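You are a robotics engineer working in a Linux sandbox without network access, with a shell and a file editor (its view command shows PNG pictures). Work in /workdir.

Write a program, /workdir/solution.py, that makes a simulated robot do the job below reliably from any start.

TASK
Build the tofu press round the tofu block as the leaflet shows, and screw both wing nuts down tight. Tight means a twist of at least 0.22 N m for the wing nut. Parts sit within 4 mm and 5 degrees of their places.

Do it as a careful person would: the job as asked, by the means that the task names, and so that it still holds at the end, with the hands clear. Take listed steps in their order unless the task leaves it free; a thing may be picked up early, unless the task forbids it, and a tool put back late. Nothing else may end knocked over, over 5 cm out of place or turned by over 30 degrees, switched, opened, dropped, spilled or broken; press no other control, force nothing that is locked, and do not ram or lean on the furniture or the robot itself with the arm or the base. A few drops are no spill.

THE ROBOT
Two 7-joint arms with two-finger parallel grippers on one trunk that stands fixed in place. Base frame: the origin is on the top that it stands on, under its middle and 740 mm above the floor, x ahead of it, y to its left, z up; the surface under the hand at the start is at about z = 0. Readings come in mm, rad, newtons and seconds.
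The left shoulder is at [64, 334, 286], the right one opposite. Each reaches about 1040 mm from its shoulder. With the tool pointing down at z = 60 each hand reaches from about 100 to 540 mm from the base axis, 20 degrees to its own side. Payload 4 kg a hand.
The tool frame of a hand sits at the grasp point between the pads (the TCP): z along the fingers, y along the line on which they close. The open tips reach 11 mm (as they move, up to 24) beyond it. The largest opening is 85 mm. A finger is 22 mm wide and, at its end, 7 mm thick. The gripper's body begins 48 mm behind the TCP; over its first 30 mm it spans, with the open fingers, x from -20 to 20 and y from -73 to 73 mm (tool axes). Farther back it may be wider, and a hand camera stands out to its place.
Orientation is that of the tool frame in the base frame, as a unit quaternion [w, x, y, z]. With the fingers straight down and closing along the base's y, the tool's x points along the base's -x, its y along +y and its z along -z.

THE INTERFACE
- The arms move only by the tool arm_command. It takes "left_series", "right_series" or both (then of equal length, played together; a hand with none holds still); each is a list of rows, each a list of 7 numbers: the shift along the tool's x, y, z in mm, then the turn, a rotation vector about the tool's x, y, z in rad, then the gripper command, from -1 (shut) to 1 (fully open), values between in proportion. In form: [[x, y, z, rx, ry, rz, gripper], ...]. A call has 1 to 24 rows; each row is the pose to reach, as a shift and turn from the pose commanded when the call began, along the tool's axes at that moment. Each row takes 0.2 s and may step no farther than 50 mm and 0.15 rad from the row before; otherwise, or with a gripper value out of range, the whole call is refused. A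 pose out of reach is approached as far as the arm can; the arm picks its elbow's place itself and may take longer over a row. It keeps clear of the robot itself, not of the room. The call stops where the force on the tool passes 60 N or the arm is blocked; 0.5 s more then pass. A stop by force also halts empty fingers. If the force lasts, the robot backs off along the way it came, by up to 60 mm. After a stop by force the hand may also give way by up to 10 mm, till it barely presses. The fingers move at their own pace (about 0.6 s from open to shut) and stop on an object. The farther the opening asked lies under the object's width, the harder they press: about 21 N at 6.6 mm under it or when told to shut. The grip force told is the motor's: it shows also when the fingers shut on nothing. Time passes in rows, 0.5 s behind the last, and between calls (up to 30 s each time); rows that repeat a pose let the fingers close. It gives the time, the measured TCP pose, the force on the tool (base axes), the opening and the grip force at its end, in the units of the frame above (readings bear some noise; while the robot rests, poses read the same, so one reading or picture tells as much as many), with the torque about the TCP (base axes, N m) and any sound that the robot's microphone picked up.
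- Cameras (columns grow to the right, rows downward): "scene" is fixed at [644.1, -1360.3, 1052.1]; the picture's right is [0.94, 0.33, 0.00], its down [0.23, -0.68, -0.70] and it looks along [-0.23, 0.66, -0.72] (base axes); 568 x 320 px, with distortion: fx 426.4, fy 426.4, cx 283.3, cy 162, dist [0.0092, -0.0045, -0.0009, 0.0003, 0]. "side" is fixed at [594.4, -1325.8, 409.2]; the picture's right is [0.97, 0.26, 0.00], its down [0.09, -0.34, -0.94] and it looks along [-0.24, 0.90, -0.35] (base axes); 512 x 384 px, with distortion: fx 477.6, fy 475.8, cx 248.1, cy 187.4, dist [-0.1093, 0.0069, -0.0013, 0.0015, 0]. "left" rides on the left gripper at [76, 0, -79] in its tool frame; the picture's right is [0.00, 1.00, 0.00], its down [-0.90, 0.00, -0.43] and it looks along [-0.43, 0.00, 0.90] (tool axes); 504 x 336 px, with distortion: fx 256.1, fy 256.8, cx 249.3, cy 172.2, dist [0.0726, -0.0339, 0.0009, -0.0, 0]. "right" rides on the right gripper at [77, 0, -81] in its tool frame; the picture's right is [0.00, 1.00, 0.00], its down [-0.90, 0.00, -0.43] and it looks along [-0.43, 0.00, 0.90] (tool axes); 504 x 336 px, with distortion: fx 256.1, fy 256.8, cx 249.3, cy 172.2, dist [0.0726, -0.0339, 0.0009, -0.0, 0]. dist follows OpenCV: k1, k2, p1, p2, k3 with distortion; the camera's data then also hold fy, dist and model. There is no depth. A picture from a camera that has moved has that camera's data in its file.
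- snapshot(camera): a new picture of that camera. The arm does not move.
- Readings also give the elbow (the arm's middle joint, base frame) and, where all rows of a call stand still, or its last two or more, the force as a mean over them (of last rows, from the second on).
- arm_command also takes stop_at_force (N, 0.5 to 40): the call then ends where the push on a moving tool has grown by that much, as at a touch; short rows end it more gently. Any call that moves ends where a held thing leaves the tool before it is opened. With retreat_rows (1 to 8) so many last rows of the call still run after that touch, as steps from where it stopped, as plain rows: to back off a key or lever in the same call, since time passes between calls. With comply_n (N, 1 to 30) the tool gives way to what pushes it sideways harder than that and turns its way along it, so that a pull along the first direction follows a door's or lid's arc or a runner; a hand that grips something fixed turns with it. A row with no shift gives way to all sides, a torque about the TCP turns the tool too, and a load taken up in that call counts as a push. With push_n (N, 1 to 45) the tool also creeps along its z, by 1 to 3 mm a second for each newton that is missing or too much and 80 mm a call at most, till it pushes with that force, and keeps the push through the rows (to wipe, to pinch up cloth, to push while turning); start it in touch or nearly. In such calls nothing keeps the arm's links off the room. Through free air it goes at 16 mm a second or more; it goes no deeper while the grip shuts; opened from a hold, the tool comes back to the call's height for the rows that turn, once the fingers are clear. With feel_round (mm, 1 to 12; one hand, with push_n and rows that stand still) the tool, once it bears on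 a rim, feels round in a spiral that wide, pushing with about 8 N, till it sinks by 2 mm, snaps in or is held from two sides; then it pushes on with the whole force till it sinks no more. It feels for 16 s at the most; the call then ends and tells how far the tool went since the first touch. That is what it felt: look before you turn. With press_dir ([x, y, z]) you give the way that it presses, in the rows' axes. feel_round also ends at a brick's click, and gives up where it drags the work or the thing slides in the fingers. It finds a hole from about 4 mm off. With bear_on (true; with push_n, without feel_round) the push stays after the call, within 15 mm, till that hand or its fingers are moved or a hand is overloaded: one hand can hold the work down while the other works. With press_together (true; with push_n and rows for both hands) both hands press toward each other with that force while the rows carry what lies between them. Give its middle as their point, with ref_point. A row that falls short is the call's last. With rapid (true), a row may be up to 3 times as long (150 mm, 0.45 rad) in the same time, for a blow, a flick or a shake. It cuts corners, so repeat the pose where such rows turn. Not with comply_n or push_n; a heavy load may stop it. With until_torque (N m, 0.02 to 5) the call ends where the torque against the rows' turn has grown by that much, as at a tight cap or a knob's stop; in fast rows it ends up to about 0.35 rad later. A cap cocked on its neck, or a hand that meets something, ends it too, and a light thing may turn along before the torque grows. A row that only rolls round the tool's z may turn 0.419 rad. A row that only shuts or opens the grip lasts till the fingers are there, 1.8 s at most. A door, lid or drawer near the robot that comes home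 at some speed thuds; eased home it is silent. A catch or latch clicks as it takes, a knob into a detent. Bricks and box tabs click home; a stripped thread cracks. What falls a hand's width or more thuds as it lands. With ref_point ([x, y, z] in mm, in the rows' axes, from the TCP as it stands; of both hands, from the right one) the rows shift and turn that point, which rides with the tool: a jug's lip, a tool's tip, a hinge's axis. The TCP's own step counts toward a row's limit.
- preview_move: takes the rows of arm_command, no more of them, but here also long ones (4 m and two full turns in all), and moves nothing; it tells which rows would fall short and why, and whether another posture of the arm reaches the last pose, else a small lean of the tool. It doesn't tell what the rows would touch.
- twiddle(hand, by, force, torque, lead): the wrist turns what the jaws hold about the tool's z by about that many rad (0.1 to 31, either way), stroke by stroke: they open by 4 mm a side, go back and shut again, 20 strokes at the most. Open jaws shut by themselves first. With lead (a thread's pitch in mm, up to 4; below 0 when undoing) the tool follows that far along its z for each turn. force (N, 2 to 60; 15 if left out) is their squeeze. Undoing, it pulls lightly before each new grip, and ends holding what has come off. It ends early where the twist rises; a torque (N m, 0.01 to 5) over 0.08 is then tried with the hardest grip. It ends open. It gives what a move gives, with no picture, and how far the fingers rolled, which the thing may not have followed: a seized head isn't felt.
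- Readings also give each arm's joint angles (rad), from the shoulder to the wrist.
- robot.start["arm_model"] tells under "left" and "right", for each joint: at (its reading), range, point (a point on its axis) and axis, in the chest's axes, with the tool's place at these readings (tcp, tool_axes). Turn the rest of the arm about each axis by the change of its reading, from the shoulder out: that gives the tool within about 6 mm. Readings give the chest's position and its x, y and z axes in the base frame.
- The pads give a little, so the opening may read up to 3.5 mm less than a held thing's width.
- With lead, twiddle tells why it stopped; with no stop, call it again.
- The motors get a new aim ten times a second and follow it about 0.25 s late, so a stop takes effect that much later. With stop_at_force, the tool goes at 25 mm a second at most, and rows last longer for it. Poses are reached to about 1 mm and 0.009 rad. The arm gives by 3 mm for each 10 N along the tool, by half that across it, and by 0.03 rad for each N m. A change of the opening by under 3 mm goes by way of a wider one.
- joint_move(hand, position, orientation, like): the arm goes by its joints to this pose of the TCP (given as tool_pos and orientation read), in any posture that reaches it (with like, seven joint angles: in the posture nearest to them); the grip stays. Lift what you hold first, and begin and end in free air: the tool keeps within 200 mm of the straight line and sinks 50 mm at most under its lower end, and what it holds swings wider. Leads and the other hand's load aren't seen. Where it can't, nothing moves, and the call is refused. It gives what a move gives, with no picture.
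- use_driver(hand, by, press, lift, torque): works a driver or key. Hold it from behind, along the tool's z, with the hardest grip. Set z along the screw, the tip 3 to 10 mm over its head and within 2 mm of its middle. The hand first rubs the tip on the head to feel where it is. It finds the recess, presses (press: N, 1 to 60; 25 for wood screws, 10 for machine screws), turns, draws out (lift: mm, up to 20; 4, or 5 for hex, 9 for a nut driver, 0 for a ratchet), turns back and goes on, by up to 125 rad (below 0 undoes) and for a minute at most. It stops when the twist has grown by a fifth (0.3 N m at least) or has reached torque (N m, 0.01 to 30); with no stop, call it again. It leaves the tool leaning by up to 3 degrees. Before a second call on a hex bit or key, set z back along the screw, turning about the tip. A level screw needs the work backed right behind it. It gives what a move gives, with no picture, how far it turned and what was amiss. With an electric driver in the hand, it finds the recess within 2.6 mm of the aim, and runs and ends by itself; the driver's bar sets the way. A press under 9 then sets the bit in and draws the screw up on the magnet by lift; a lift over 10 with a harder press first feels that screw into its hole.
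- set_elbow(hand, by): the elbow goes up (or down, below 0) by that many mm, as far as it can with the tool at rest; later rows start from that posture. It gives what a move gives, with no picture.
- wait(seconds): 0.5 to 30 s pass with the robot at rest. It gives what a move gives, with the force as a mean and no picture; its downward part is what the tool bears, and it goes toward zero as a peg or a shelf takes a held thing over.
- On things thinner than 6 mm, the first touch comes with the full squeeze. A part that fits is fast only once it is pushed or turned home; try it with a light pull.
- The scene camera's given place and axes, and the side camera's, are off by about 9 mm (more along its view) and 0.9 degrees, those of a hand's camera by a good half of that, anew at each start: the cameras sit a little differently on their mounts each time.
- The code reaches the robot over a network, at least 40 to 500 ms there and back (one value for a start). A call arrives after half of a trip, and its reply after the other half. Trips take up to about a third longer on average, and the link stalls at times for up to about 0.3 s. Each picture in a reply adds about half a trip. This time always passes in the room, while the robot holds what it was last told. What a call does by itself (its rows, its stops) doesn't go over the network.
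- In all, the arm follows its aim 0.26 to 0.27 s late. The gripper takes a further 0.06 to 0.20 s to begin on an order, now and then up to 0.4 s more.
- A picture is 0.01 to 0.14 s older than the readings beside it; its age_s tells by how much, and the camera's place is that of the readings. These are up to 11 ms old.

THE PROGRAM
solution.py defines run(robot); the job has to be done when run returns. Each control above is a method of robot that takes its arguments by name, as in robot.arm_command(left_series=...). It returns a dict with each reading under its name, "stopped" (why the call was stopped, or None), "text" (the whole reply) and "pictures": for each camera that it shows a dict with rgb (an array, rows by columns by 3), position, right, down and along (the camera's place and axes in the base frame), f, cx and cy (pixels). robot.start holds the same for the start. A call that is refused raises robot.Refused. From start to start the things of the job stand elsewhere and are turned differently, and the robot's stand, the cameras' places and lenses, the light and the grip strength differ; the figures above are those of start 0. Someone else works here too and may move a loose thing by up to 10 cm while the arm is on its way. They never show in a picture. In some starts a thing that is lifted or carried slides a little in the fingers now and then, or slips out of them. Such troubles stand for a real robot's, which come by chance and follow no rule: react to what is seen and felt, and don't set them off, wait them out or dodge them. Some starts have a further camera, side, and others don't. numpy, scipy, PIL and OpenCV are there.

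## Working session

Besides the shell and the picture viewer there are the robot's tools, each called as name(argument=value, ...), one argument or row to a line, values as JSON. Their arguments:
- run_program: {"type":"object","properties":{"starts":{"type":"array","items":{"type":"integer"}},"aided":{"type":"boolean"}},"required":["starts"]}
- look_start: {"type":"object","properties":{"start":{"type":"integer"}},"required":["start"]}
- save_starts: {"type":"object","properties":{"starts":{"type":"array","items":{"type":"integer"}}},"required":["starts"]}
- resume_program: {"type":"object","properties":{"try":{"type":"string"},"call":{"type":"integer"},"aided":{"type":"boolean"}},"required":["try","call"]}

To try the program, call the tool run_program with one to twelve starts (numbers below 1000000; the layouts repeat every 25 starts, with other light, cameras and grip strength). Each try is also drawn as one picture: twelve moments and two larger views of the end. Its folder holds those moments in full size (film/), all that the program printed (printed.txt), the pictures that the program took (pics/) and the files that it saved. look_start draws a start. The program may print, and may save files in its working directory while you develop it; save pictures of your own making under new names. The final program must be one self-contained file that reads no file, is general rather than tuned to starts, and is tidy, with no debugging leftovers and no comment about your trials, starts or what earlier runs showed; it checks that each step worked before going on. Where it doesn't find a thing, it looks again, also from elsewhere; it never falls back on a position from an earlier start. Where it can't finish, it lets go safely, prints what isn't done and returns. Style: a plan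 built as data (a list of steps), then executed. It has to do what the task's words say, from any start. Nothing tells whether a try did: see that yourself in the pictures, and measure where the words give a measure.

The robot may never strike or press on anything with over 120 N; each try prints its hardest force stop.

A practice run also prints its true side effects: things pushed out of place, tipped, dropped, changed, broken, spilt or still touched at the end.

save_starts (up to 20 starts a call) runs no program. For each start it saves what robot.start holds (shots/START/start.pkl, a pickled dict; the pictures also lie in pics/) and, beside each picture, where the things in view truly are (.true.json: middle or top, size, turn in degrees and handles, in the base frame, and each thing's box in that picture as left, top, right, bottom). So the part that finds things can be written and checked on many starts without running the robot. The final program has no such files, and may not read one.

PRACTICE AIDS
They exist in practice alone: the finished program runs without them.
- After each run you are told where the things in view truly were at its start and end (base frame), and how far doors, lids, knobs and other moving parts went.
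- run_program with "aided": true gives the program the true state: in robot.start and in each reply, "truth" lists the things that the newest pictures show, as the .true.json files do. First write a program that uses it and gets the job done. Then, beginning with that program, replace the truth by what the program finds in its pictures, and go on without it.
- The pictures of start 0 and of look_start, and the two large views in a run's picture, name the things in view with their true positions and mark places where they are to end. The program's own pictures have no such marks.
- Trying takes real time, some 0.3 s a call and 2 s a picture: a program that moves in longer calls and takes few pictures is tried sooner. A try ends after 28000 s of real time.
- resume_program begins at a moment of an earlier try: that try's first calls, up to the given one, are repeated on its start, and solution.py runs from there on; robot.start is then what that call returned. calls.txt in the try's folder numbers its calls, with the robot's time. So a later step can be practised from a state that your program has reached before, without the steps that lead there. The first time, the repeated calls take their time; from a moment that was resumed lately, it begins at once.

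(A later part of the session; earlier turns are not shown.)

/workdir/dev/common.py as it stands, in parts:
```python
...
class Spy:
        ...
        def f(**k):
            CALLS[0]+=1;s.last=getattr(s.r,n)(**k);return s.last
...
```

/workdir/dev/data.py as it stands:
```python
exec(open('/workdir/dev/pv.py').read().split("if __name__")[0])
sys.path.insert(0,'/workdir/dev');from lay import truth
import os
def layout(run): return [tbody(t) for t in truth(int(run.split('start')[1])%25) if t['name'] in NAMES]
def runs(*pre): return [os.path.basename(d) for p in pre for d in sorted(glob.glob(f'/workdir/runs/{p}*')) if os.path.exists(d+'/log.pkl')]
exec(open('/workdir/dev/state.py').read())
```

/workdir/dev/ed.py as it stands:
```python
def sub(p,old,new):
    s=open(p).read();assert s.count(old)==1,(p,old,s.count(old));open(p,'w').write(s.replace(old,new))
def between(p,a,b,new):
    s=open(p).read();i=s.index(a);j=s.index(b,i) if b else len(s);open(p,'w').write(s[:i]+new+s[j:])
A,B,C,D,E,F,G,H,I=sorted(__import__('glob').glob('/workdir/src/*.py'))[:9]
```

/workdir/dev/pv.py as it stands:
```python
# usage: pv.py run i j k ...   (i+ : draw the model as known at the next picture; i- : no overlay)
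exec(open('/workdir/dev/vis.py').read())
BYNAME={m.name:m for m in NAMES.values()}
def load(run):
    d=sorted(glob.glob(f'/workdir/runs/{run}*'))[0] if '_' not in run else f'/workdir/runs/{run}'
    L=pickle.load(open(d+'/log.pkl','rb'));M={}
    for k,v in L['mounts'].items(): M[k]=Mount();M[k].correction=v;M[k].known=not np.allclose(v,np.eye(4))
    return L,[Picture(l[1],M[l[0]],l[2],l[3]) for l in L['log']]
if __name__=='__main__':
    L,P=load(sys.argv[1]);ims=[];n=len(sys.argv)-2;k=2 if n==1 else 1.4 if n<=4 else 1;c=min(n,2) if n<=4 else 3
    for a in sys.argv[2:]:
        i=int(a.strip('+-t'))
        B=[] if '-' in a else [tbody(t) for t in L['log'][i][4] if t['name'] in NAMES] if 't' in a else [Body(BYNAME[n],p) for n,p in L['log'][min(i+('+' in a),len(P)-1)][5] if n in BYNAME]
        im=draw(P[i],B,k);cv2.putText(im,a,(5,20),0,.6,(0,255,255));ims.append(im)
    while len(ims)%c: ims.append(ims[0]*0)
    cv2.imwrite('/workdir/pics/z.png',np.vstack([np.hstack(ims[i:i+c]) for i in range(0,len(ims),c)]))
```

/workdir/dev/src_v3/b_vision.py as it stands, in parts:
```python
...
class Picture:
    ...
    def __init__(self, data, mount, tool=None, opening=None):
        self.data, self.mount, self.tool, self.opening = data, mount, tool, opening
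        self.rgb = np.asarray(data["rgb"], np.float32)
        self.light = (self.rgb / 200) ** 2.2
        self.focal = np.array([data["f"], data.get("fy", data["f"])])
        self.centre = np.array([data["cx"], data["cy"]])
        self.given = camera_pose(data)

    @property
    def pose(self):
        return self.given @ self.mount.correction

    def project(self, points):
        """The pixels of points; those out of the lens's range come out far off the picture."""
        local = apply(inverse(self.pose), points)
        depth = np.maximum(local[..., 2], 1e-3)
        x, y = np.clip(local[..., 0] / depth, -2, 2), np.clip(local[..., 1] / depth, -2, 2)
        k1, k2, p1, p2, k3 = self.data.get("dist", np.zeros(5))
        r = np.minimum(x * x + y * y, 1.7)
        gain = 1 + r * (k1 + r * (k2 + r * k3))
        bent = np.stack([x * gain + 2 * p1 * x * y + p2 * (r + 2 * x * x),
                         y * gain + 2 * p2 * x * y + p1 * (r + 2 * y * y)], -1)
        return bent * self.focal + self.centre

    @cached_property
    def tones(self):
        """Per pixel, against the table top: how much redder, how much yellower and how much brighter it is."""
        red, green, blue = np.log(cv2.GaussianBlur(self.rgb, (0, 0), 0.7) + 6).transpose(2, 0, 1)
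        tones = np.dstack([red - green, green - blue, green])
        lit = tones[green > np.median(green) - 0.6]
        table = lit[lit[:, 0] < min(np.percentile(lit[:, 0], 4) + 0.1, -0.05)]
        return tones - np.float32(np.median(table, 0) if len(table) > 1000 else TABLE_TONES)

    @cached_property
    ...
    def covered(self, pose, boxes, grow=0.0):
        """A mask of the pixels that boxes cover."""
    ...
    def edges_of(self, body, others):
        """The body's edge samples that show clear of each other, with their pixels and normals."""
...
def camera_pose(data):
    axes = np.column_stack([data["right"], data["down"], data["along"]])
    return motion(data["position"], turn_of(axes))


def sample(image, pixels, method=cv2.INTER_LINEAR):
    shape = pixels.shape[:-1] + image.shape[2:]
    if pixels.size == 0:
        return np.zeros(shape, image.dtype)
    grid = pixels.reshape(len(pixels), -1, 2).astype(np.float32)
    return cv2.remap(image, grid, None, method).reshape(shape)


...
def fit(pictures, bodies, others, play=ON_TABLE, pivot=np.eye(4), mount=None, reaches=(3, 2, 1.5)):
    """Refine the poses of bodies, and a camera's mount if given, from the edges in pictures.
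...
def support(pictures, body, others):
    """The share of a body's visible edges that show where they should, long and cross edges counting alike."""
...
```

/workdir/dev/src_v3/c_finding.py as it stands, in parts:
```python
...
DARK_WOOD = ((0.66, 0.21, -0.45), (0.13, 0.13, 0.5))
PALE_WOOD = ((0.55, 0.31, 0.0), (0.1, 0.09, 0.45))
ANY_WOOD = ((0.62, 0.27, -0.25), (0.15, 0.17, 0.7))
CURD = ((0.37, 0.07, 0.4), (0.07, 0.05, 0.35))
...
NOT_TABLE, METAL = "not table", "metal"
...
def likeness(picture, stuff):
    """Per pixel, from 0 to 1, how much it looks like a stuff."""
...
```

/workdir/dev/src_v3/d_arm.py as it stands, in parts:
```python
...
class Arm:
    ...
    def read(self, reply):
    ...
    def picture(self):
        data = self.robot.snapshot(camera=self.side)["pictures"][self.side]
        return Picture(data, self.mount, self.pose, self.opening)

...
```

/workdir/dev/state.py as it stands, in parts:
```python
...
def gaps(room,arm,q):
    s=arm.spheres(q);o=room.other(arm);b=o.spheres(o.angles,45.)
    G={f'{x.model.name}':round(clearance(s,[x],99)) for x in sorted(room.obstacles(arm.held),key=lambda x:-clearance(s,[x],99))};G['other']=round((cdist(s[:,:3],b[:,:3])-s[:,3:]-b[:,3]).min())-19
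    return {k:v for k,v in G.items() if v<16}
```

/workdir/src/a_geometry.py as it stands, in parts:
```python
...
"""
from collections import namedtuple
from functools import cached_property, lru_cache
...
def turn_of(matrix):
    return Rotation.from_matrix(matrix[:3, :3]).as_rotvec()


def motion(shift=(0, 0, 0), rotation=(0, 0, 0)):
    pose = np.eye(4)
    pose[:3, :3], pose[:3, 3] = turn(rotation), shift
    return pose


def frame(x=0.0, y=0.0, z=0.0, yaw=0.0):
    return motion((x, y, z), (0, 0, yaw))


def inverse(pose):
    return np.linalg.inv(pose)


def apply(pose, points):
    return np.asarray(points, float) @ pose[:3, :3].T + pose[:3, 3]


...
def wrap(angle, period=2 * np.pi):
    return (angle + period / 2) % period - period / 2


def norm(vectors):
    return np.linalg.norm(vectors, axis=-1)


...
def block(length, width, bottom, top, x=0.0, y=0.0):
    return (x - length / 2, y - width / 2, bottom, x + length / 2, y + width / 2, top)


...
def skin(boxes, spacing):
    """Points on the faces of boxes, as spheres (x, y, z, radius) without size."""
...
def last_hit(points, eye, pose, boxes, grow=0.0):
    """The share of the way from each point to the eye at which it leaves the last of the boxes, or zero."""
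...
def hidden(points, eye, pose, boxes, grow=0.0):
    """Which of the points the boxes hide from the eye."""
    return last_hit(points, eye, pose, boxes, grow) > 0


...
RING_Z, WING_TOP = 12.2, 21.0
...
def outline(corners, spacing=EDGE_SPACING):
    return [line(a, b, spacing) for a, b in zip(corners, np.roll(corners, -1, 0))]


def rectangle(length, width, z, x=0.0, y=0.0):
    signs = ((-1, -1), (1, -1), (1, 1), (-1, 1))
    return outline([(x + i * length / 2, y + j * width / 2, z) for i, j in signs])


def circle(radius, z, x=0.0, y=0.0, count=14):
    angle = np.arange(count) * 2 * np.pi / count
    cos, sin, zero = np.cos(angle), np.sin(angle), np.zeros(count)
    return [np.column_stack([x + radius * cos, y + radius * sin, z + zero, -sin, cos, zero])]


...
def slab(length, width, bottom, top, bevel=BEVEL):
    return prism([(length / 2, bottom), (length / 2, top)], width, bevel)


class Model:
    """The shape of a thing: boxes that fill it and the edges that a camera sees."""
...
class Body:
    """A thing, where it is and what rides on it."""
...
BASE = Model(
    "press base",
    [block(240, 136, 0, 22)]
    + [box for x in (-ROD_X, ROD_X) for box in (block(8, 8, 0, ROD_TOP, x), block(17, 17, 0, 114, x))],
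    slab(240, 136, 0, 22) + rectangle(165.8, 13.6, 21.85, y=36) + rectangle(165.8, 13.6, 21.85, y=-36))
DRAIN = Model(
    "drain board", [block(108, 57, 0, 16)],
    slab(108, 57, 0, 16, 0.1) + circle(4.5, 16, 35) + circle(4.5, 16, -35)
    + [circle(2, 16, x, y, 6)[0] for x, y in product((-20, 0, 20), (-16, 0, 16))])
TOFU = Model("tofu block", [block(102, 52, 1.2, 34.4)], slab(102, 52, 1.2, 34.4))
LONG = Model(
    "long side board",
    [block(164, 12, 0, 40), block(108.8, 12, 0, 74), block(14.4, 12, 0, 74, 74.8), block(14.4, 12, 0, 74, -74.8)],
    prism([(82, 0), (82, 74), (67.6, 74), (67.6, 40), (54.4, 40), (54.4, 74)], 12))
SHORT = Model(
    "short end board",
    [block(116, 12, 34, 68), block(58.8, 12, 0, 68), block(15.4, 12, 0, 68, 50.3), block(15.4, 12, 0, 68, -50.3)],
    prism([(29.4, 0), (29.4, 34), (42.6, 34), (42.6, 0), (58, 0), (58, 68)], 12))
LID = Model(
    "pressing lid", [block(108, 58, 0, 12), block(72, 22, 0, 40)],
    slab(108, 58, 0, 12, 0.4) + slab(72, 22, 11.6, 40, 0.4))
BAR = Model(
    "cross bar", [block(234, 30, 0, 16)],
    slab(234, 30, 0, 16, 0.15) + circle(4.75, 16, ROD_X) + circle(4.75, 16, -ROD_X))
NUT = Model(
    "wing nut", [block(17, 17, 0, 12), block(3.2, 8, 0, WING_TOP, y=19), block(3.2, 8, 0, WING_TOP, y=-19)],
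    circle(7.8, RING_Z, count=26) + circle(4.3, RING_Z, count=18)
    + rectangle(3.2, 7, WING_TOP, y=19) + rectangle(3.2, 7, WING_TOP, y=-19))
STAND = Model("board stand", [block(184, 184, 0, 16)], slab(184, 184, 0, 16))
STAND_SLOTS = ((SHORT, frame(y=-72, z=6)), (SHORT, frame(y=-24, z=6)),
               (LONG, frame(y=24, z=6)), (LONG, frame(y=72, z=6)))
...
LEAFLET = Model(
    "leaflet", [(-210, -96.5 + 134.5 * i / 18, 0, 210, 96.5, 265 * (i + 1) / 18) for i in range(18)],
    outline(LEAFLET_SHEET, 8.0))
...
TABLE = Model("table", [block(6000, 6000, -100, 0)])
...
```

View /workdir/pics/z.png

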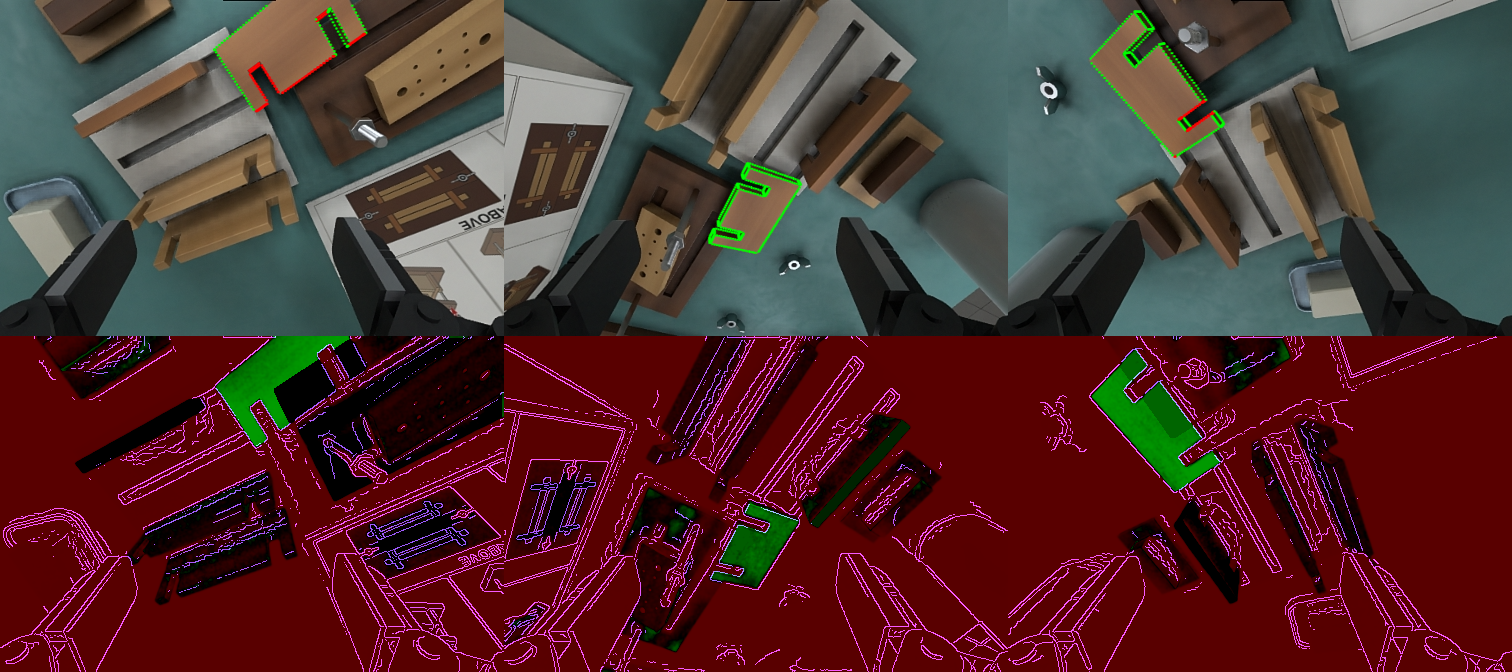

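```bash
cd /workdir; export OMP_NUM_THREADS=1; time python3 dev/t7.py
```

```text
1 p13 drain tilt 0 ok  1.2 0 | good 0.81 0.95 | other 0.56 0.58 13s
1 p19 tofu  tilt 7 ok  0.8 8 | good 0.48 0.85 | other 0.32 0.47 14s
1 p37 press tilt 0 ok  1.1 0 | good 0.65 0.89 | other 0.45 0.56 19s
1 p47 cross tilt 0 ok  0.6 2 | good 0.73 0.99 | other 0.52 0.61 15s
1 p53 wing  tilt 0 ok  0.9 3 | good 0.96 0.93 | other 0.52 0.68 9s
1 p59 wing  tilt 79 ok  1.7 78 | good 0.58 0.82 | other 0.55 0.61 9s
13 p32 long  tilt 0 BAD 7.1 179 | good - | other 0.38 0.54 13s
13 p38 short tilt 0 ok  0.7 1 | good 0.25 0.88 | other 0.19 0.49 14s
13 p44 short tilt 9 BAD 2.7 171 | good 0.32 0.97 | other 0.34 0.53 16s
13 p50 press tilt 0 ok  0.8 0 | good 0.68 0.92 | other 0.41 0.45 14s
13 p56 cross tilt 0 ok  0.9 1 | good 0.40 0.93 | other 0.26 0.58 13s
13 p62 wing  tilt 0 ok  1.6 1 | good 0.88 0.94 | other 0.65 0.78 10s
13 p68 wing  tilt 68 ok  1.0 67 | good 0.44 0.92 | other 0.42 0.79 9s
2 p13 drain tilt 18 ok  0.9 18 | good 0.74 0.95 | other 0.31 0.33 13s
2 p19 tofu  tilt 0 ok  1.0 0 | good 0.74 0.87 | other 0.53 0.58 12s
2 p25 long  tilt 4 ok  0.8 4 | good 0.49 0.92 | other 0.42 0.80 14s
2 p31 long  tilt 9 ok  0.8 9 | good 0.64 0.94 | other 0.54 0.82 16s
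2 p37 short tilt 100 ok  0.9 102 | good 0.59 0.89 | other 0.37 0.59 16s
2 p43 short tilt 5 ok  0.7 5 | good 0.35 0.89 | other 0.29 0.58 13s
2 p54 cross tilt 0 ok  1.3 1 | good 0.76 0.99 | other 0.54 0.57 14s
2 p60 wing  tilt 124 BAD 8.4 84 | good - | other 0.63 0.68 9s
21 p13 drain tilt 5 ok  0.4 5 | good 0.67 0.99 | other 0.36 0.39 12s
21 p19 tofu  tilt 13 ok  0.9 17 | good 0.60 0.86 | other 0.42 0.39 13s
21 p25 long  tilt 3 ok  0.7 3 | good 0.44 0.90 | other 0.34 0.42 15s
21 p31 long  tilt 23 BAD 89.9 97 | good - | other 0.51 0.92 16s
21 p37 short tilt 0 ok  0.5 1 | good 0.38 0.91 | other 0.25 0.66 14s
21 p43 short tilt 0 ok  0.6 1 | good 0.37 0.91 | other 0.25 0.59 14s
21 p49 press tilt 0 ok  0.8 0 | good 0.67 0.93 | other 0.45 0.43 12s
21 p57 wing  tilt 97 BAD 4.9 73 | good - | other 0.51 0.66 9s
21 p67 wing  tilt 0 ok  1.6 2 | good 0.96 0.95 | other 0.67 0.90 9s

24 p19 tofu  tilt 180 ok  1.2 0 | good 0.68 0.89 | other 0.45 0.40 13s
24 p25 long  tilt 0 ok  0.4 0 | good 0.57 0.89 | other 0.45 0.64 14s
24 p31 long  tilt 2 ok  0.1 2 | good 0.46 0.88 | other 0.38 0.51 15s
24 p37 short tilt 90 ok  0.5 90 | good 0.30 0.86 | other 0.22 0.51 11s
24 p43 short tilt 83 ok  0.5 85 | good 0.53 0.87 | other 0.41 0.56 11s
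24 p49 press tilt 27 ok  0.5 27 | good 0.60 0.96 | other 0.38 0.90 10s
24 p55 cross tilt 0 ok  0.6 1 | good 0.74 1.00 | other 0.51 0.67 9s
24 p61 wing  tilt 0 ok  0.9 2 | good 0.60 0.91 | other 0.35 0.68 8s
24 p67 wing  tilt 0 ok  0.9 0 | good 0.61 0.97 | other 0.49 0.76 9s
4 p38 short tilt 0 BAD 9.8 11 | good - | other 0.29 0.46 14s
4 p44 short tilt 90 ok  1.1 90 | good 0.36 0.90 | other 0.31 0.92 15s
4 p50 press tilt 2 ok  0.5 2 | good 0.37 0.92 | other 0.22 0.38 9s
4 p56 cross tilt 91 ok  0.6 91 | good 0.48 0.87 | other 0.33 0.54 11s
4 p62 wing  tilt 0 ok  1.8 1 | good 0.93 0.95 | other 0.75 0.77 7s
4 p68 wing  tilt 0 ok  1.5 1 | good 0.91 0.98 | other 0.52 0.66 9s
8 p27 long  tilt 35 ok  0.9 35 | good 0.63 0.90 | other 0.41 0.65 15s
8 p33 long  tilt 104 BAD 84.1 113 | good - | other 0.64 0.91 13s
8 p39 short tilt 0 BAD 17.2 174 | good - | other 0.26 0.33 13s
8 p45 short tilt 0 ok  0.7 1 | good 0.34 0.94 | other 0.26 0.34 13s
8 p51 press tilt 142 ok  0.9 140 | good 0.52 0.95 | other 0.47 0.54 13s
8 p57 cross tilt 0 ok  1.0 0 | good 0.78 0.99 | other 0.58 0.68 14s
8 p94 wing  tilt 0 ok  0.7 1 | good 0.92 0.96 | other 0.51 0.66 7s
real	5m59.299s
user	9m59.259s
sys	0m9.880s
```

```bash
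cd /workdir && export OMP_NUM_THREADS=1; cat > /tmp/a.py <<'E'
exec(open('/workdir/dev/data.py').read())
for m in (SHORT,LONG):
  R=[]
  for run in runs('022','023','025'):
    L,P=load(run);B=[Body(BYNAME[n],p) for n,p in L['log'][8][5]];v=[]
    for p in P[4:8]:
        k=sum(p.covered(b.pose,b.model.boxes,-1.5) for b in B if b.model is m)>0
        k&=(sum(p.covered(b.pose,b.model.boxes,1) for b in B if b.model in(SHORT,LONG,BASE,LID) and b.model is not m)==0)&(p.unblocked>0)
        v.append(p.tones[k])
    v=np.vstack(v);R.append(np.percentile(v,(10,50,90),axis=0).T.ravel())
  print(m.name);print(np.percentile(R,(0,20,50,80,100),axis=0).round(2))
ims=[]
for run,pic,c in(('025_start2',60,(216,-169,8)),('025_start21',57,(236,-135,8)),('025_start1',59,(189,-224,11)),('025_start13',68,(318,134,13))):
    L,P=load(run);col=[]
    for p in P[pic-2:pic+1]:
        u=p.project(np.array(c,float));col.append(cv2.resize(cv2.getRectSubPix(np.uint8(np.clip(p.rgb[...,::-1]*1.5,0,255)),(64,52),tuple(map(float,u))),None,fx=5,fy=5,interpolation=cv2.INTER_CUBIC))
    ims.append(np.vstack(col));print([t for t in L['log'][pic][4] if 'nut' in t['name'] and t['tilt']>10])
cv2.imwrite('/workdir/pics/z.png',np.hstack(ims))
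E
python3 /tmp/a.py
```

```text
short end board
[[ 0.55  0.63  0.68  0.17  0.27  0.35 -1.15 -0.63 -0.12]
 [ 0.57  0.65  0.7   0.18  0.29  0.36 -1.08 -0.55 -0.05]
 [ 0.59  0.66  0.71  0.2   0.3   0.39 -0.97 -0.46  0.02]
 [ 0.6   0.68  0.72  0.21  0.31  0.4  -0.92 -0.36  0.07]
 [ 0.62  0.69  0.77  0.24  0.35  0.43 -0.71 -0.18  0.11]]
long side board
[[ 0.47  0.53  0.59  0.22  0.31  0.35 -0.76 -0.23  0.05]
 [ 0.52  0.55  0.6   0.24  0.32  0.37 -0.61 -0.14  0.11]
 [ 0.53  0.56  0.6   0.25  0.33  0.39 -0.52 -0.03  0.21]
 [ 0.54  0.57  0.61  0.26  0.34  0.4  -0.47  0.04  0.24]
 [ 0.55  0.58  0.63  0.28  0.35  0.42 -0.39  0.06  0.32]]
[{'name': 'wing nut', 'centre': [216.0, -169.0, 8.0], 'size': [46.0, 19.0, 21.0], 'yaw': -78.0, 'tilt': 124, 'foot_top_z': [-6.0, 21.0]}]
[{'name': 'wing nut', 'centre': [236.0, -135.0, 8.0], 'size': [46.0, 19.0, 21.0], 'yaw': -81.0, 'tilt': 97, 'foot_top_z': [-7.0, 23.0]}]
[{'name': 'wing nut', 'centre': [189.0, -224.0, 11.0], 'size': [46.0, 19.0, 21.0], 'yaw': -6.0, 'tilt': 79, 'foot_top_z': [-9.0, 31.0]}]
[{'name': 'wing nut', 'centre': [318.0, 134.0, 13.0], 'size': [46.0, 19.0, 21.0], 'yaw': -33.0, 'tilt': 68, 'foot_top_z': [-10.0, 36.0]}]
```

View /workdir/pics/z.png

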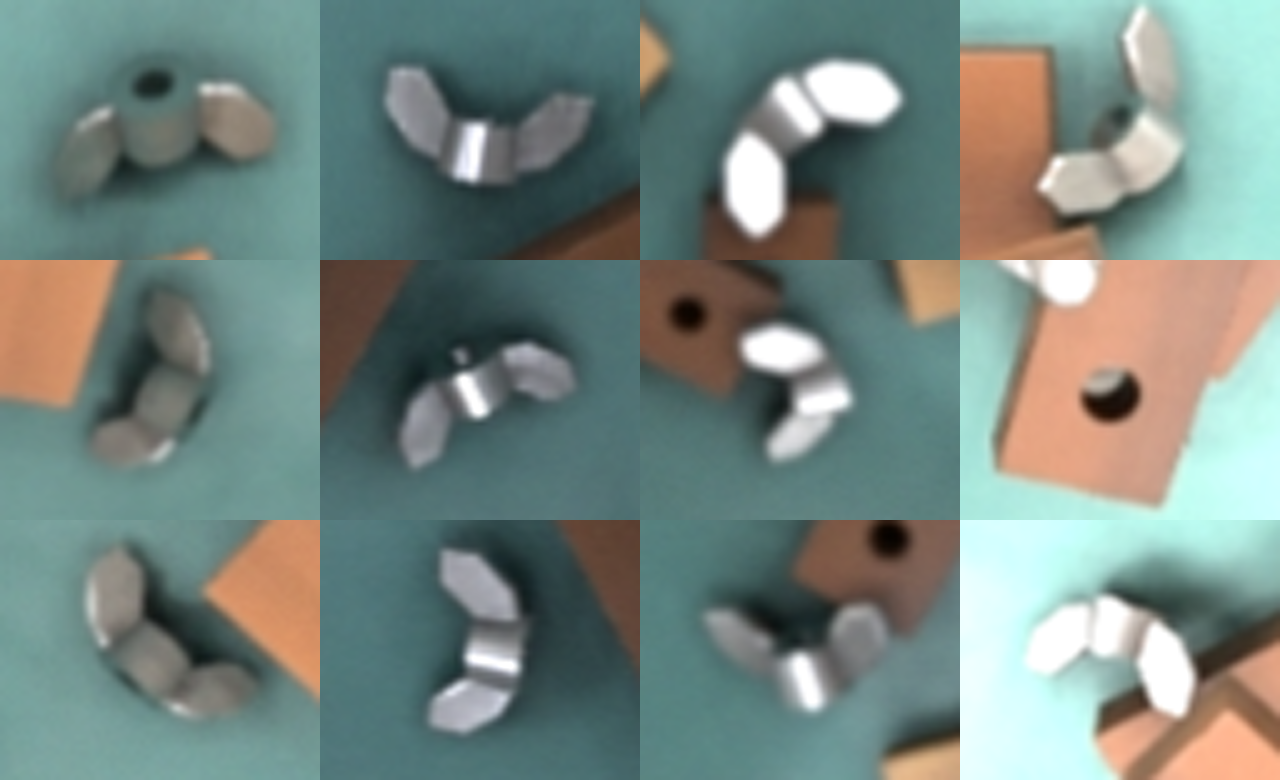

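```bash
cd /workdir && export OMP_NUM_THREADS=1; cat > /tmp/a.py <<'E'
exec(open('/workdir/dev/data.py').read())
rows=[]
old=pickle.load(open('/tmp/fallen_025_start1.pkl','rb'))
for run,pic,T in(('025_start21',57,None),('025_start1',59,old[59][1])):
    L,P=load(run);col=[]
    if T is None: T=frame(236,-135,8,np.radians(-81+90))@motion(rotation=(0,np.radians(-97),0))@frame(z=-10.5)
    for p in P[pic-2:pic+1]:
        y,z=np.meshgrid(np.arange(-27,27,1/9),np.arange(27,-6,-1/9));s=np.sign((inverse(T)@p.pose)[0,3])
        im=np.uint8(np.clip(sample(p.rgb,p.project(apply(T,np.dstack([0*y+1.6*s,y,z]))),cv2.INTER_CUBIC)[...,::-1]*1.4,0,255)).copy()
        for a in range(-25,26,5):
            for b in range(0,26,5): cv2.circle(im,((a+27)*9,(27-b)*9),1+(a==0)+(b==0),(0,0,255),-1)
        col.append(im)
    rows.append(np.hstack(col))
cv2.imwrite('/workdir/pics/z.png',np.vstack(rows))
E
python3 /tmp/a.py
```

```text
(no output)
```

View /workdir/pics/z.png

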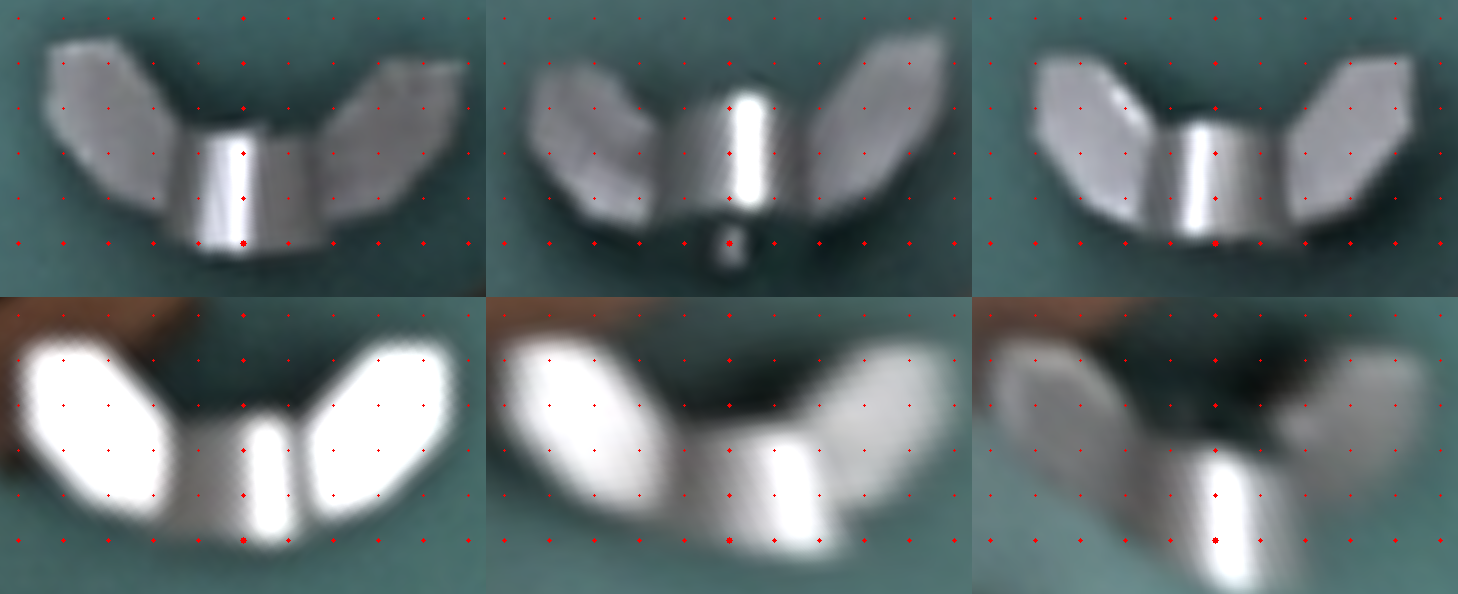

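```bash
cd /workdir && export OMP_NUM_THREADS=1; cat > /tmp/a.py <<'E'
exec(open('/workdir/dev/data.py').read())
for run,pics in(('025_start2',(36,58)),('025_start21',(29,30,31,35,36,37)),('025_start24',(35,36,37))):
    L,P=load(run);B=[Body(BYNAME[n],p) for n,p in L['log'][pics[0]][5]];S=[b for b in B if b.model is STAND][0];V=[P[i] for i in pics]
    R=[]
    for ln in np.arange(160,176,1.):
        for w in np.arange(12,17,.4):
            m=Model('s',STAND.boxes,[e for y in(-72,-24,24,72) for e in rectangle(ln,w,16,y=y)]);R.append((round(support(V,Body(m,S.pose),[]),2),ln,w))
    print(np.array(sorted(R)[-4:]).tolist())
E
python3 /tmp/a.py
```

```text
[[0.62, 166.0, 14.800000000000002], [0.63, 166.0, 13.600000000000001], [0.63, 166.0, 14.400000000000002], [0.64, 166.0, 14.000000000000002]]
[[0.58, 167.0, 14.800000000000002], [0.59, 166.0, 14.000000000000002], [0.59, 167.0, 14.400000000000002], [0.6, 167.0, 14.000000000000002]]
[[0.72, 166.0, 14.000000000000002], [0.72, 166.0, 14.400000000000002], [0.72, 167.0, 14.000000000000002], [0.72, 167.0, 14.400000000000002]]
```

```bash
cd /workdir && export OMP_NUM_THREADS=1; python3 - <<'E'
exec(open('dev/ed.py').read())
sub(A,'''STAND = Model("board stand", [block(184, 184, 0, 16)], slab(184, 184, 0, 16))
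''','''WING = ((8.8, 2.5), (15.5, 5.5), (23, 14), (22.5, WING_TOP), (15.5, WING_TOP), (7.8, RING_Z))
NUT_ALL_ROUND = Model(
    "wing nut", [block(14, 14, 0, 12)] + [box for way in (-1, 1) for box in (
        block(3.2, 8, 5, 14, y=12 * way), block(3.2, 8, 9, 17, y=15 * way), block(3.2, 8, 13, WING_TOP, y=18.8 * way))],
    circle(7.8, RING_Z, count=26) + circle(4.3, RING_Z) + circle(9.3, 0, count=26) + circle(4.3, 0)
    + [edge for x, way in product((-1.6, 1.6), (-1, 1)) for edge in outline([(x, way * y, z) for y, z in WING])])
STAND = Model(
    "board stand",
    [block(184, 184, 0, 6), block(9, 184, 0, 16, 87.5), block(9, 184, 0, 16, -87.5)]
    + [block(184, width, 0, 16, y=y) for width, y in ((13, -85.5), (34, -48), (34, 0), (34, 48), (13, 85.5))],
    slab(184, 184, 0, 16))
''')
sub(B,'''    @cached_property
    def tones(self):''','''    def rays(self):
        """Per pixel, the direction in which it looks, in the camera's frame."""
        bent = (np.dstack(np.indices(self.rgb.shape[:2])[::-1]) - self.centre) / self.focal
        flat = cv2.undistortPoints(bent.reshape(-1, 1, 2), np.eye(3), self.lens).reshape(bent.shape)
        rays = np.dstack([flat, np.ones(flat.shape[:2])])
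        return rays / norm(rays)[..., None]

    @cached_property
    def tones(self):''')
sub(B,'''k1, k2, p1, p2, k3 = self.data.get("dist", np.zeros(5))''','k1, k2, p1, p2, k3 = self.lens')
sub(B,'''        self.data, self.mount, self.tool, self.opening = data, mount, tool, opening
''','''        self.mount, self.tool, self.opening = mount, tool, opening
''')
sub(B,'''        self.given = camera_pose(data)

''','''        self.lens = np.array(data.get("dist", np.zeros(5)), float)
        self.given = camera_pose(data)

''')
E
cat > dev/fallen.py <<'E'
# ------------------------------------------------------------ fallen parts

RED_WOOD = ((0.66, 0.3, -0.35), (0.09, 0.12, 0.6))
STUFFS = {DRAIN: PALE_WOOD, TOFU: CURD, LONG: PALE_WOOD, SHORT: RED_WOOD, LID: ANY_WOOD, BAR: DARK_WOOD,
          NUT_ALL_ROUND: METAL}
HEADINGS = 12           # classes that the edges in a picture are sorted into
ANY_WAY = (8, 8, 8, 0.15, 0.15, 0.15)


@lru_cache(None)
def probes(model):
    """About a model's middle: points within it, samples of its edges, and which of those show from each octant."""
    shuffled, middle = np.random.default_rng(0).permutation, np.array([0, 0, model.height / 2, 0, 0, 0])
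    inner, edges = shuffled(skin(model.boxes + np.repeat((1.5, -1.5), 3), 6.0))[:40, :3], shuffled(model.edges)[:120]
    unseen = [hidden(edges[:, :3], eye, np.eye(4), model.boxes, -0.45) for eye in product((-1e4, 1e4), repeat=3)]
    return inner - middle[:3], edges - middle, ~np.array(unseen)


class Clues:
    """The colours and edges in a picture that the known bodies do not account for."""

    def __init__(self, picture, model, others):
        self.picture, self.model, self.eye = picture, model, picture.pose[:3, 3]
        ends, shape = apply(picture.pose, 1500 * picture.rays()), picture.rgb.shape[:2]
        self.depth, owner, known = 1500.0 * picture.unblocked, np.full(shape, -1), np.zeros(shape, np.uint8)
        for index, body in enumerate(others):
            area = np.nonzero(picture.covered(body.pose, body.model.boxes, 3) | (body.model is TABLE))
            depth = np.full(shape, np.inf)
            depth[area] = 1500 * (1 - last_hit(ends[area], self.eye, body.pose, body.model.boxes))
            owner[depth < self.depth], self.depth = index, np.minimum(depth, self.depth)
            _, pixels, normals, _ = picture.edges_of(body, others)
            dashes = pixels[:, None] + 0.5 + normals[:, None, ::-1] * ((2, -2), (-2, 2))
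            cv2.polylines(known, list(np.int32(dashes)), False, 1, 2)
        alike, usual = likeness(picture, STUFFS[model]), np.zeros(shape, np.float32)
        for index in np.unique(owner):
            usual[owner == index] = 1 if others[index].model is LEAFLET else np.median(alike[owner == index])
        self.colour = np.minimum(2 * alike - 1, np.maximum(1 - 2 * cv2.dilate(usual, np.ones((5, 5))), 0))
        light = cv2.GaussianBlur(np.log(picture.rgb + 15), (0, 0), 0.8)
        slopes = np.array([cv2.Sobel(light, cv2.CV_32F, *order, scale=100) for order in ((1, 0), (0, 1))])
        slopes = np.take_along_axis(slopes, np.hypot(*slopes).argmax(2)[None, ..., None], 3)[..., 0]
        blank = (cv2.Canny(*np.int16(slopes), 14, 30, L2gradient=True) == 0) | (known > 0)
        askew = (wrap(np.arctan2(slopes[0], -slopes[1]) - k * np.pi / HEADINGS, np.pi) for k in range(HEADINGS))
        self.gaps = np.array([cv2.distanceTransform(np.uint8(blank | (abs(angle) > 0.3)), cv2.DIST_L2, 3) for angle in askew])

    def spot(self, places, turns, points):
        """For points of a part at many poses: their pixels, the row and column of each, and whether they are in view."""
        points = points @ turns.transpose(0, 2, 1) + places[:, None]
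        pixels = self.picture.project(points)
        cell = tuple(np.clip(pixels[..., 1 - axis] + 0.5, 0, size - 1).astype(np.intp)
                     for axis, size in enumerate(self.depth.shape))
        return pixels, cell, norm(points - self.eye) < self.depth[cell] + 4

    def merit(self, places, turns, slack, stride=1):
        """How well a part at each of many poses would account for the clues, its edges within `slack` pixels."""
        inner, edges, showing = probes(self.model)
        _, cell, seen = self.spot(places, turns, inner[::stride])
        colour = (self.colour[cell] * seen).mean(1)
        pixels, cell, seen = self.spot(places, turns, edges[::stride, :3])
        along = self.spot(places, turns, edges[::stride, :3] + edges[::stride, 3:])[0] - pixels
        heading = np.rint(np.arctan2(along[..., 1], along[..., 0]) * HEADINGS / np.pi).astype(np.intp) % HEADINGS
        octant = (np.einsum("ni,nij->nj", self.eye - places, turns) > 0) @ (4, 2, 1)
        nearness = 1 / (1 + (self.gaps[(heading, *cell)] / slack) ** 2)
        return 0.35 * colour + ((nearness - 0.2) * seen * showing[octant, ::stride]).mean(1)


def scatter(dice, model, others, centre, radius, count=120000):
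    """Random middles and orientations of a part that has come to rest within a radius of a point."""
    quarters = np.column_stack([4 * dice.random(count), dice.choice((-1, 0, 1), count, p=(0.04, 0.92, 0.04)),
                                dice.choice((0, 0, 1, 2, 3), count)])
    askew = dice.normal(0, (0, 0.25, 0.4), (count, 3)) * (dice.random((count, 3)) < (0, 0.25, 0.5))
    turns = Rotation.from_euler("ZXY" if model is NUT_ALL_ROUND else "ZYX", quarters * np.pi / 2 + askew).as_matrix()
    way = radius * dice.random(count) ** 0.8 * np.exp(2j * np.pi * dice.random(count))
    places = np.column_stack([centre[0] + way.real, centre[1] + way.imag, np.zeros(count)])
    inner, edges, _ = probes(model)
    feet = (places + np.einsum("nij,nj->ni", turns, dice.choice(inner, count))) * (1, 1, 0)
    tops = [1e5 * last_hit(feet, (0, 0, 1e5), body.pose, body.model.boxes) for body in others if body.model.height < 200]
    places[:, 2] = np.max(tops, 0) - (turns[:, 2] @ edges[:, :3].T).min(1)
    return places, turns


def find_fallen(pictures, model, others, centre, radius):
    """The pose at which the pictures show a part within a radius of a point, however it lies, or None."""
    def merits_of(places, turns):
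        batches = (slice(start, start + 400) for start in range(0, len(places), 400))
        return np.hstack([np.mean([clue.merit(places[b], turns[b], slack, stride) for clue in clues], 0) for b in batches])

    dice, model = np.random.default_rng(0), NUT_ALL_ROUND if model is NUT else model
    clues = [Clues(picture, model, others) for picture in pictures]
    places, turns = scatter(dice, model, others, centre, radius)
    size = model.bounds[3:] - model.bounds[:3]
    levers = np.sqrt(size @ size - size ** 2) / 2.4
    for keep, slack, stride in ((2500, 7, 4), (500, 5, 3), (100, 3, 1), (30, 1.5, 1)):
        merits, tally, best = merits_of(places, turns), Counter(), []
        kinds = np.rint(np.column_stack([places / min(25, norm(size) / 5), 0.9 * turns[:, :, 2]])) @ dice.random(6)
        for index in np.argsort(-merits):
            tally[kinds[index]] += 1
            if len(best) < keep and tally[kinds[index]] <= 1 + keep // 120:
                best.append(index)
        places, turns, merits = places[best], turns[best], merits[best]
        for _ in range(int(800 / keep ** 0.5)):
            shifts, swings = dice.normal(0, slack, (2, len(best), 3)) * (dice.random((2, len(best), 3)) < 0.45)
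            flips = np.where(dice.random((len(best), 1, 1)) < 0.12, (1, -1, -1), 1)
            tried = places + np.einsum("nij,nj->ni", turns, shifts), turns @ Rotation.from_rotvec(swings / levers).as_matrix() * flips
            gained = merits_of(*tried)
            better = gained > merits
            places[better], turns[better], merits[better] = tried[0][better], tried[1][better], gained[better]
    found, middle = [], frame(z=model.height / 2)
    for index in np.argsort(-merits)[:10]:
        body = Body(model, motion(places[index], turn_of(turns[index])) @ inverse(middle))
        fit(pictures, [body], others, ANY_WAY, middle, reaches=(4, 3, 2, 1.5))
        found.append((merits_of(body.middle()[None], body.pose[None, :3, :3])[0], support(pictures, body, others), body))
    return sorted(found, key=lambda f: -f[0] - .5 * f[1]), clues
E
sed -i 's/from collections import namedtuple/from collections import Counter, namedtuple/' src/a_geometry.py
time python3 dev/t7.py > /tmp/t7.txt; grep -c ' ok ' /tmp/t7.txt; grep -E 'BAD|wing|short' /tmp/t7.txt
```

```text
47
1 p53 wing  tilt 0 ok  1.0 4 | good 0.60 0.84 | other 0.58 0.81 13s
1 p59 wing  tilt 79 ok  1.3 79 | good 0.60 0.90 | other 0.44 0.57 14s
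13 p38 short tilt 0 ok  0.6 1 | good 0.43 0.84 | other 0.42 0.70 15s
13 p44 short tilt 9 ok  0.7 8 | good 0.51 0.89 | other 0.54 0.54 13s
13 p62 wing  tilt 0 ok  1.7 1 | good 0.61 0.88 | other 0.48 0.68 12s
13 p68 wing  tilt 68 ok  1.4 69 | good 0.42 0.94 | other 0.38 0.82 12s
2 p37 short tilt 100 ok  0.9 102 | good 0.65 0.90 | other 0.40 0.52 14s
2 p43 short tilt 5 ok  0.7 5 | good 0.40 0.89 | other 0.27 0.44 15s
2 p60 wing  tilt 124 ok  0.4 126 | good 0.64 0.92 | other 0.55 0.87 13s
21 p25 long  tilt 3 BAD 7.1 12 | good - | other 0.51 0.70 16s
21 p31 long  tilt 23 BAD 89.5 98 | good 0.30 0.91 | other 0.52 0.93 16s
21 p37 short tilt 0 ok  0.5 1 | good 0.53 0.92 | other 0.27 0.50 14s
21 p43 short tilt 0 ok  0.6 1 | good 0.50 0.91 | other 0.36 0.37 15s
21 p57 wing  tilt 97 ok  0.9 99 | good 0.67 0.92 | other 0.51 0.71 13s
21 p67 wing  tilt 0 ok  1.7 2 | good 0.62 0.90 | other 0.57 0.73 12s
24 p37 short tilt 90 ok  0.3 89 | good 0.44 0.84 | other 0.33 0.52 14s
24 p43 short tilt 83 ok  0.5 84 | good 0.64 0.86 | other 0.29 0.48 14s
24 p61 wing  tilt 0 ok  1.3 1 | good 0.41 0.78 | other 0.37 0.50 13s
24 p67 wing  tilt 0 ok  1.2 1 | good 0.53 0.89 | other 0.33 0.68 14s
4 p38 short tilt 0 BAD 7.6 12 | good - | other 0.44 0.77 13s
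4 p44 short tilt 90 BAD 88.9 9 | good 0.54 0.89 | other 0.53 0.93 13s
4 p62 wing  tilt 0 ok  2.2 0 | good 0.60 0.89 | other 0.53 0.76 12s
4 p68 wing  tilt 0 ok  1.7 2 | good 0.59 0.90 | other 0.43 0.48 13s
8 p33 long  tilt 104 BAD 84.1 113 | good - | other 0.61 0.91 15s
8 p39 short tilt 0 ok  1.3 1 | good 0.41 0.89 | other 0.39 0.63 14s
8 p45 short tilt 0 ok  0.7 0 | good 0.44 0.86 | other 0.40 0.40 11s
8 p94 wing  tilt 0 ok  0.9 2 | good 0.61 0.87 | other 0.52 0.69 12s
real	6m26.096s
user	11m9.653s
sys	0m11.528s
```

```bash
cd /workdir && export OMP_NUM_THREADS=1; python3 - <<'E'
exec(open('dev/ed.py').read())
sub(A,'''    slab(184, 184, 0, 16))
''','''    slab(184, 184, 0, 16) + [edge for y in (-72, -24, 24, 72) for edge in rectangle(166.4, 14.2, 16, y=y)])
''')
between('dev/fallen.py','            shifts, swings =','            gained =','''            steps = dice.standard_t(2, (2, len(best), 3)) * (dice.random((2, len(best), 3)) < 0.4) * 0.8 * slack
            swings, hinges = Rotation.from_rotvec(steps[1] / levers), dice.choice(probes(model)[1], len(best))[:, :3]
            flips = np.where(dice.random((len(best), 1, 1)) < 0.12, (1, -1, -1), 1)
            shifts = np.einsum("nij,nj->ni", turns, steps[0] + hinges - swings.apply(hinges))
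            tried = places + shifts, turns @ swings.as_matrix() * flips
''')
sub('dev/fallen.py','int(800 / keep','int(1000 / keep')
E
time python3 dev/t7.py > /tmp/t7.txt; grep -c ' ok ' /tmp/t7.txt; grep -E 'BAD|long|short' /tmp/t7.txt; cat dev/t4.py
```

```text
47
13 p32 long  tilt 0 ok  0.9 1 | good 0.46 0.88 | other 0.26 0.55 13s
13 p38 short tilt 0 ok  0.6 1 | good 0.36 0.84 | other 0.35 0.50 14s
13 p44 short tilt 9 ok  0.9 7 | good 0.28 0.89 | other 0.13 0.62 14s
2 p25 long  tilt 4 ok  3.9 8 | good 0.45 0.83 | other 0.39 0.73 17s
2 p31 long  tilt 9 ok  0.8 9 | good 0.47 0.95 | other 0.33 0.61 14s
2 p37 short tilt 100 ok  0.9 102 | good 0.64 0.89 | other 0.50 0.64 10s
2 p43 short tilt 5 ok  0.7 5 | good 0.41 0.89 | other 0.25 0.42 14s
21 p25 long  tilt 3 BAD 0.7 176 | good - | other 0.44 0.77 15s
21 p31 long  tilt 23 BAD 89.5 98 | good - | other 0.51 0.93 14s
21 p37 short tilt 0 ok  0.5 1 | good 0.49 0.92 | other 0.34 0.46 14s
21 p43 short tilt 0 ok  0.6 1 | good 0.48 0.90 | other 0.36 0.54 14s
24 p25 long  tilt 0 ok  0.4 0 | good 0.56 0.89 | other 0.33 0.56 11s
24 p31 long  tilt 2 ok  0.1 2 | good 0.43 0.88 | other 0.41 0.75 16s
24 p37 short tilt 90 ok  0.5 90 | good 0.33 0.84 | other 0.25 0.63 15s
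24 p43 short tilt 83 ok  0.6 85 | good 0.62 0.87 | other 0.45 0.57 17s
4 p38 short tilt 0 BAD 7.6 12 | good - | other 0.41 0.77 15s
4 p44 short tilt 90 BAD 88.9 9 | good 0.51 0.89 | other 0.49 0.93 15s
8 p27 long  tilt 35 ok  0.9 35 | good 0.62 0.90 | other 0.35 0.46 18s
8 p33 long  tilt 104 BAD 84.1 113 | good - | other 0.60 0.91 17s
8 p39 short tilt 0 ok  1.3 1 | good 0.37 0.89 | other 0.35 0.55 15s
8 p45 short tilt 0 ok  0.7 0 | good 0.42 0.87 | other 0.30 0.49 15s
exec(open('/workdir/dev/data.py').read())
class R: pass
def err(pose,m,T):
    t=min((b for b in T if b.model is m),key=lambda b:apart(b.pose,pose),default=None)
    if t is None: return 999,0
    e=inverse(t.pose)@pose;return round(norm(e[:3,3]),1),round(np.degrees(wrap(yaw_of(e),2*np.pi if m in(STAND,LEAFLET) else np.pi)))
def one(r):
    L,P=load(r);T=[tbody(t) for t in L['truth']];o=R();o.start=L['start'];room=Room(o);M=Mount()
    for p in P: p.mount=M
    mid=np.mean([a.pose[:2,3] for a in room.arms],0);out={};t0=time.time();n=4
    for i,m in enumerate((BASE,STAND,4,LEAFLET,8,BAR,LID,TOFU,DRAIN,SAUCER,NUT,NUT)):
        if m in(4,8):
            n=m;calibrate(P[:n],[b for b in room.things if b.model in(BASE,STAND)],room.obstacles());out[f'cal{m}']=f'{err(room.things[0].pose,BASE,T)[0]}';continue
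        DEBUG.clear();b=find(P[:n],m,room.obstacles(),mid,650)
        if b: room.things+=[b,*b.load]
        D=sorted(DEBUG,key=lambda d:-d[0]-d[1]);ok=lambda p:err(p,m,T)[0]<20 and abs(err(p,m,T)[1])<15
        g=[d[:2] for d in D if ok(d[2])][:1];w=[d[:2] for d in D if not ok(d[2])][:1];f=lambda l:''.join(f'{100*a:.0f}+{100*b:.0f}' for a,b in l)
        out[f'{i}{m.name[-6:]}']=f"{err(b.pose,m,T)[0] if b else 'NONE'}({f(g)}|{f(w)})"
    out['t']=f'{r[9:]}:{time.time()-t0:.0f}s';return out
if __name__=='__main__':
    from multiprocessing import Pool;cv2.setNumThreads(1)
    O=Pool(2).map(one,runs(*sys.argv[1:]))
    for k in O[0]: print(k,*[o[k] for o in O])
real	7m11.226s
user	12m5.195s
sys	0m11.285s
```

```bash
cd /workdir && export OMP_NUM_THREADS=1; sed -i 's/c.fresh/(c.gaps.min(0)==0)/g' dev/t7.py; python3 dev/t7.py 4 38
```

```text
4 p38 short tilt 0 BAD 7.6 12 | good - | other 0.41 0.77 16s
```

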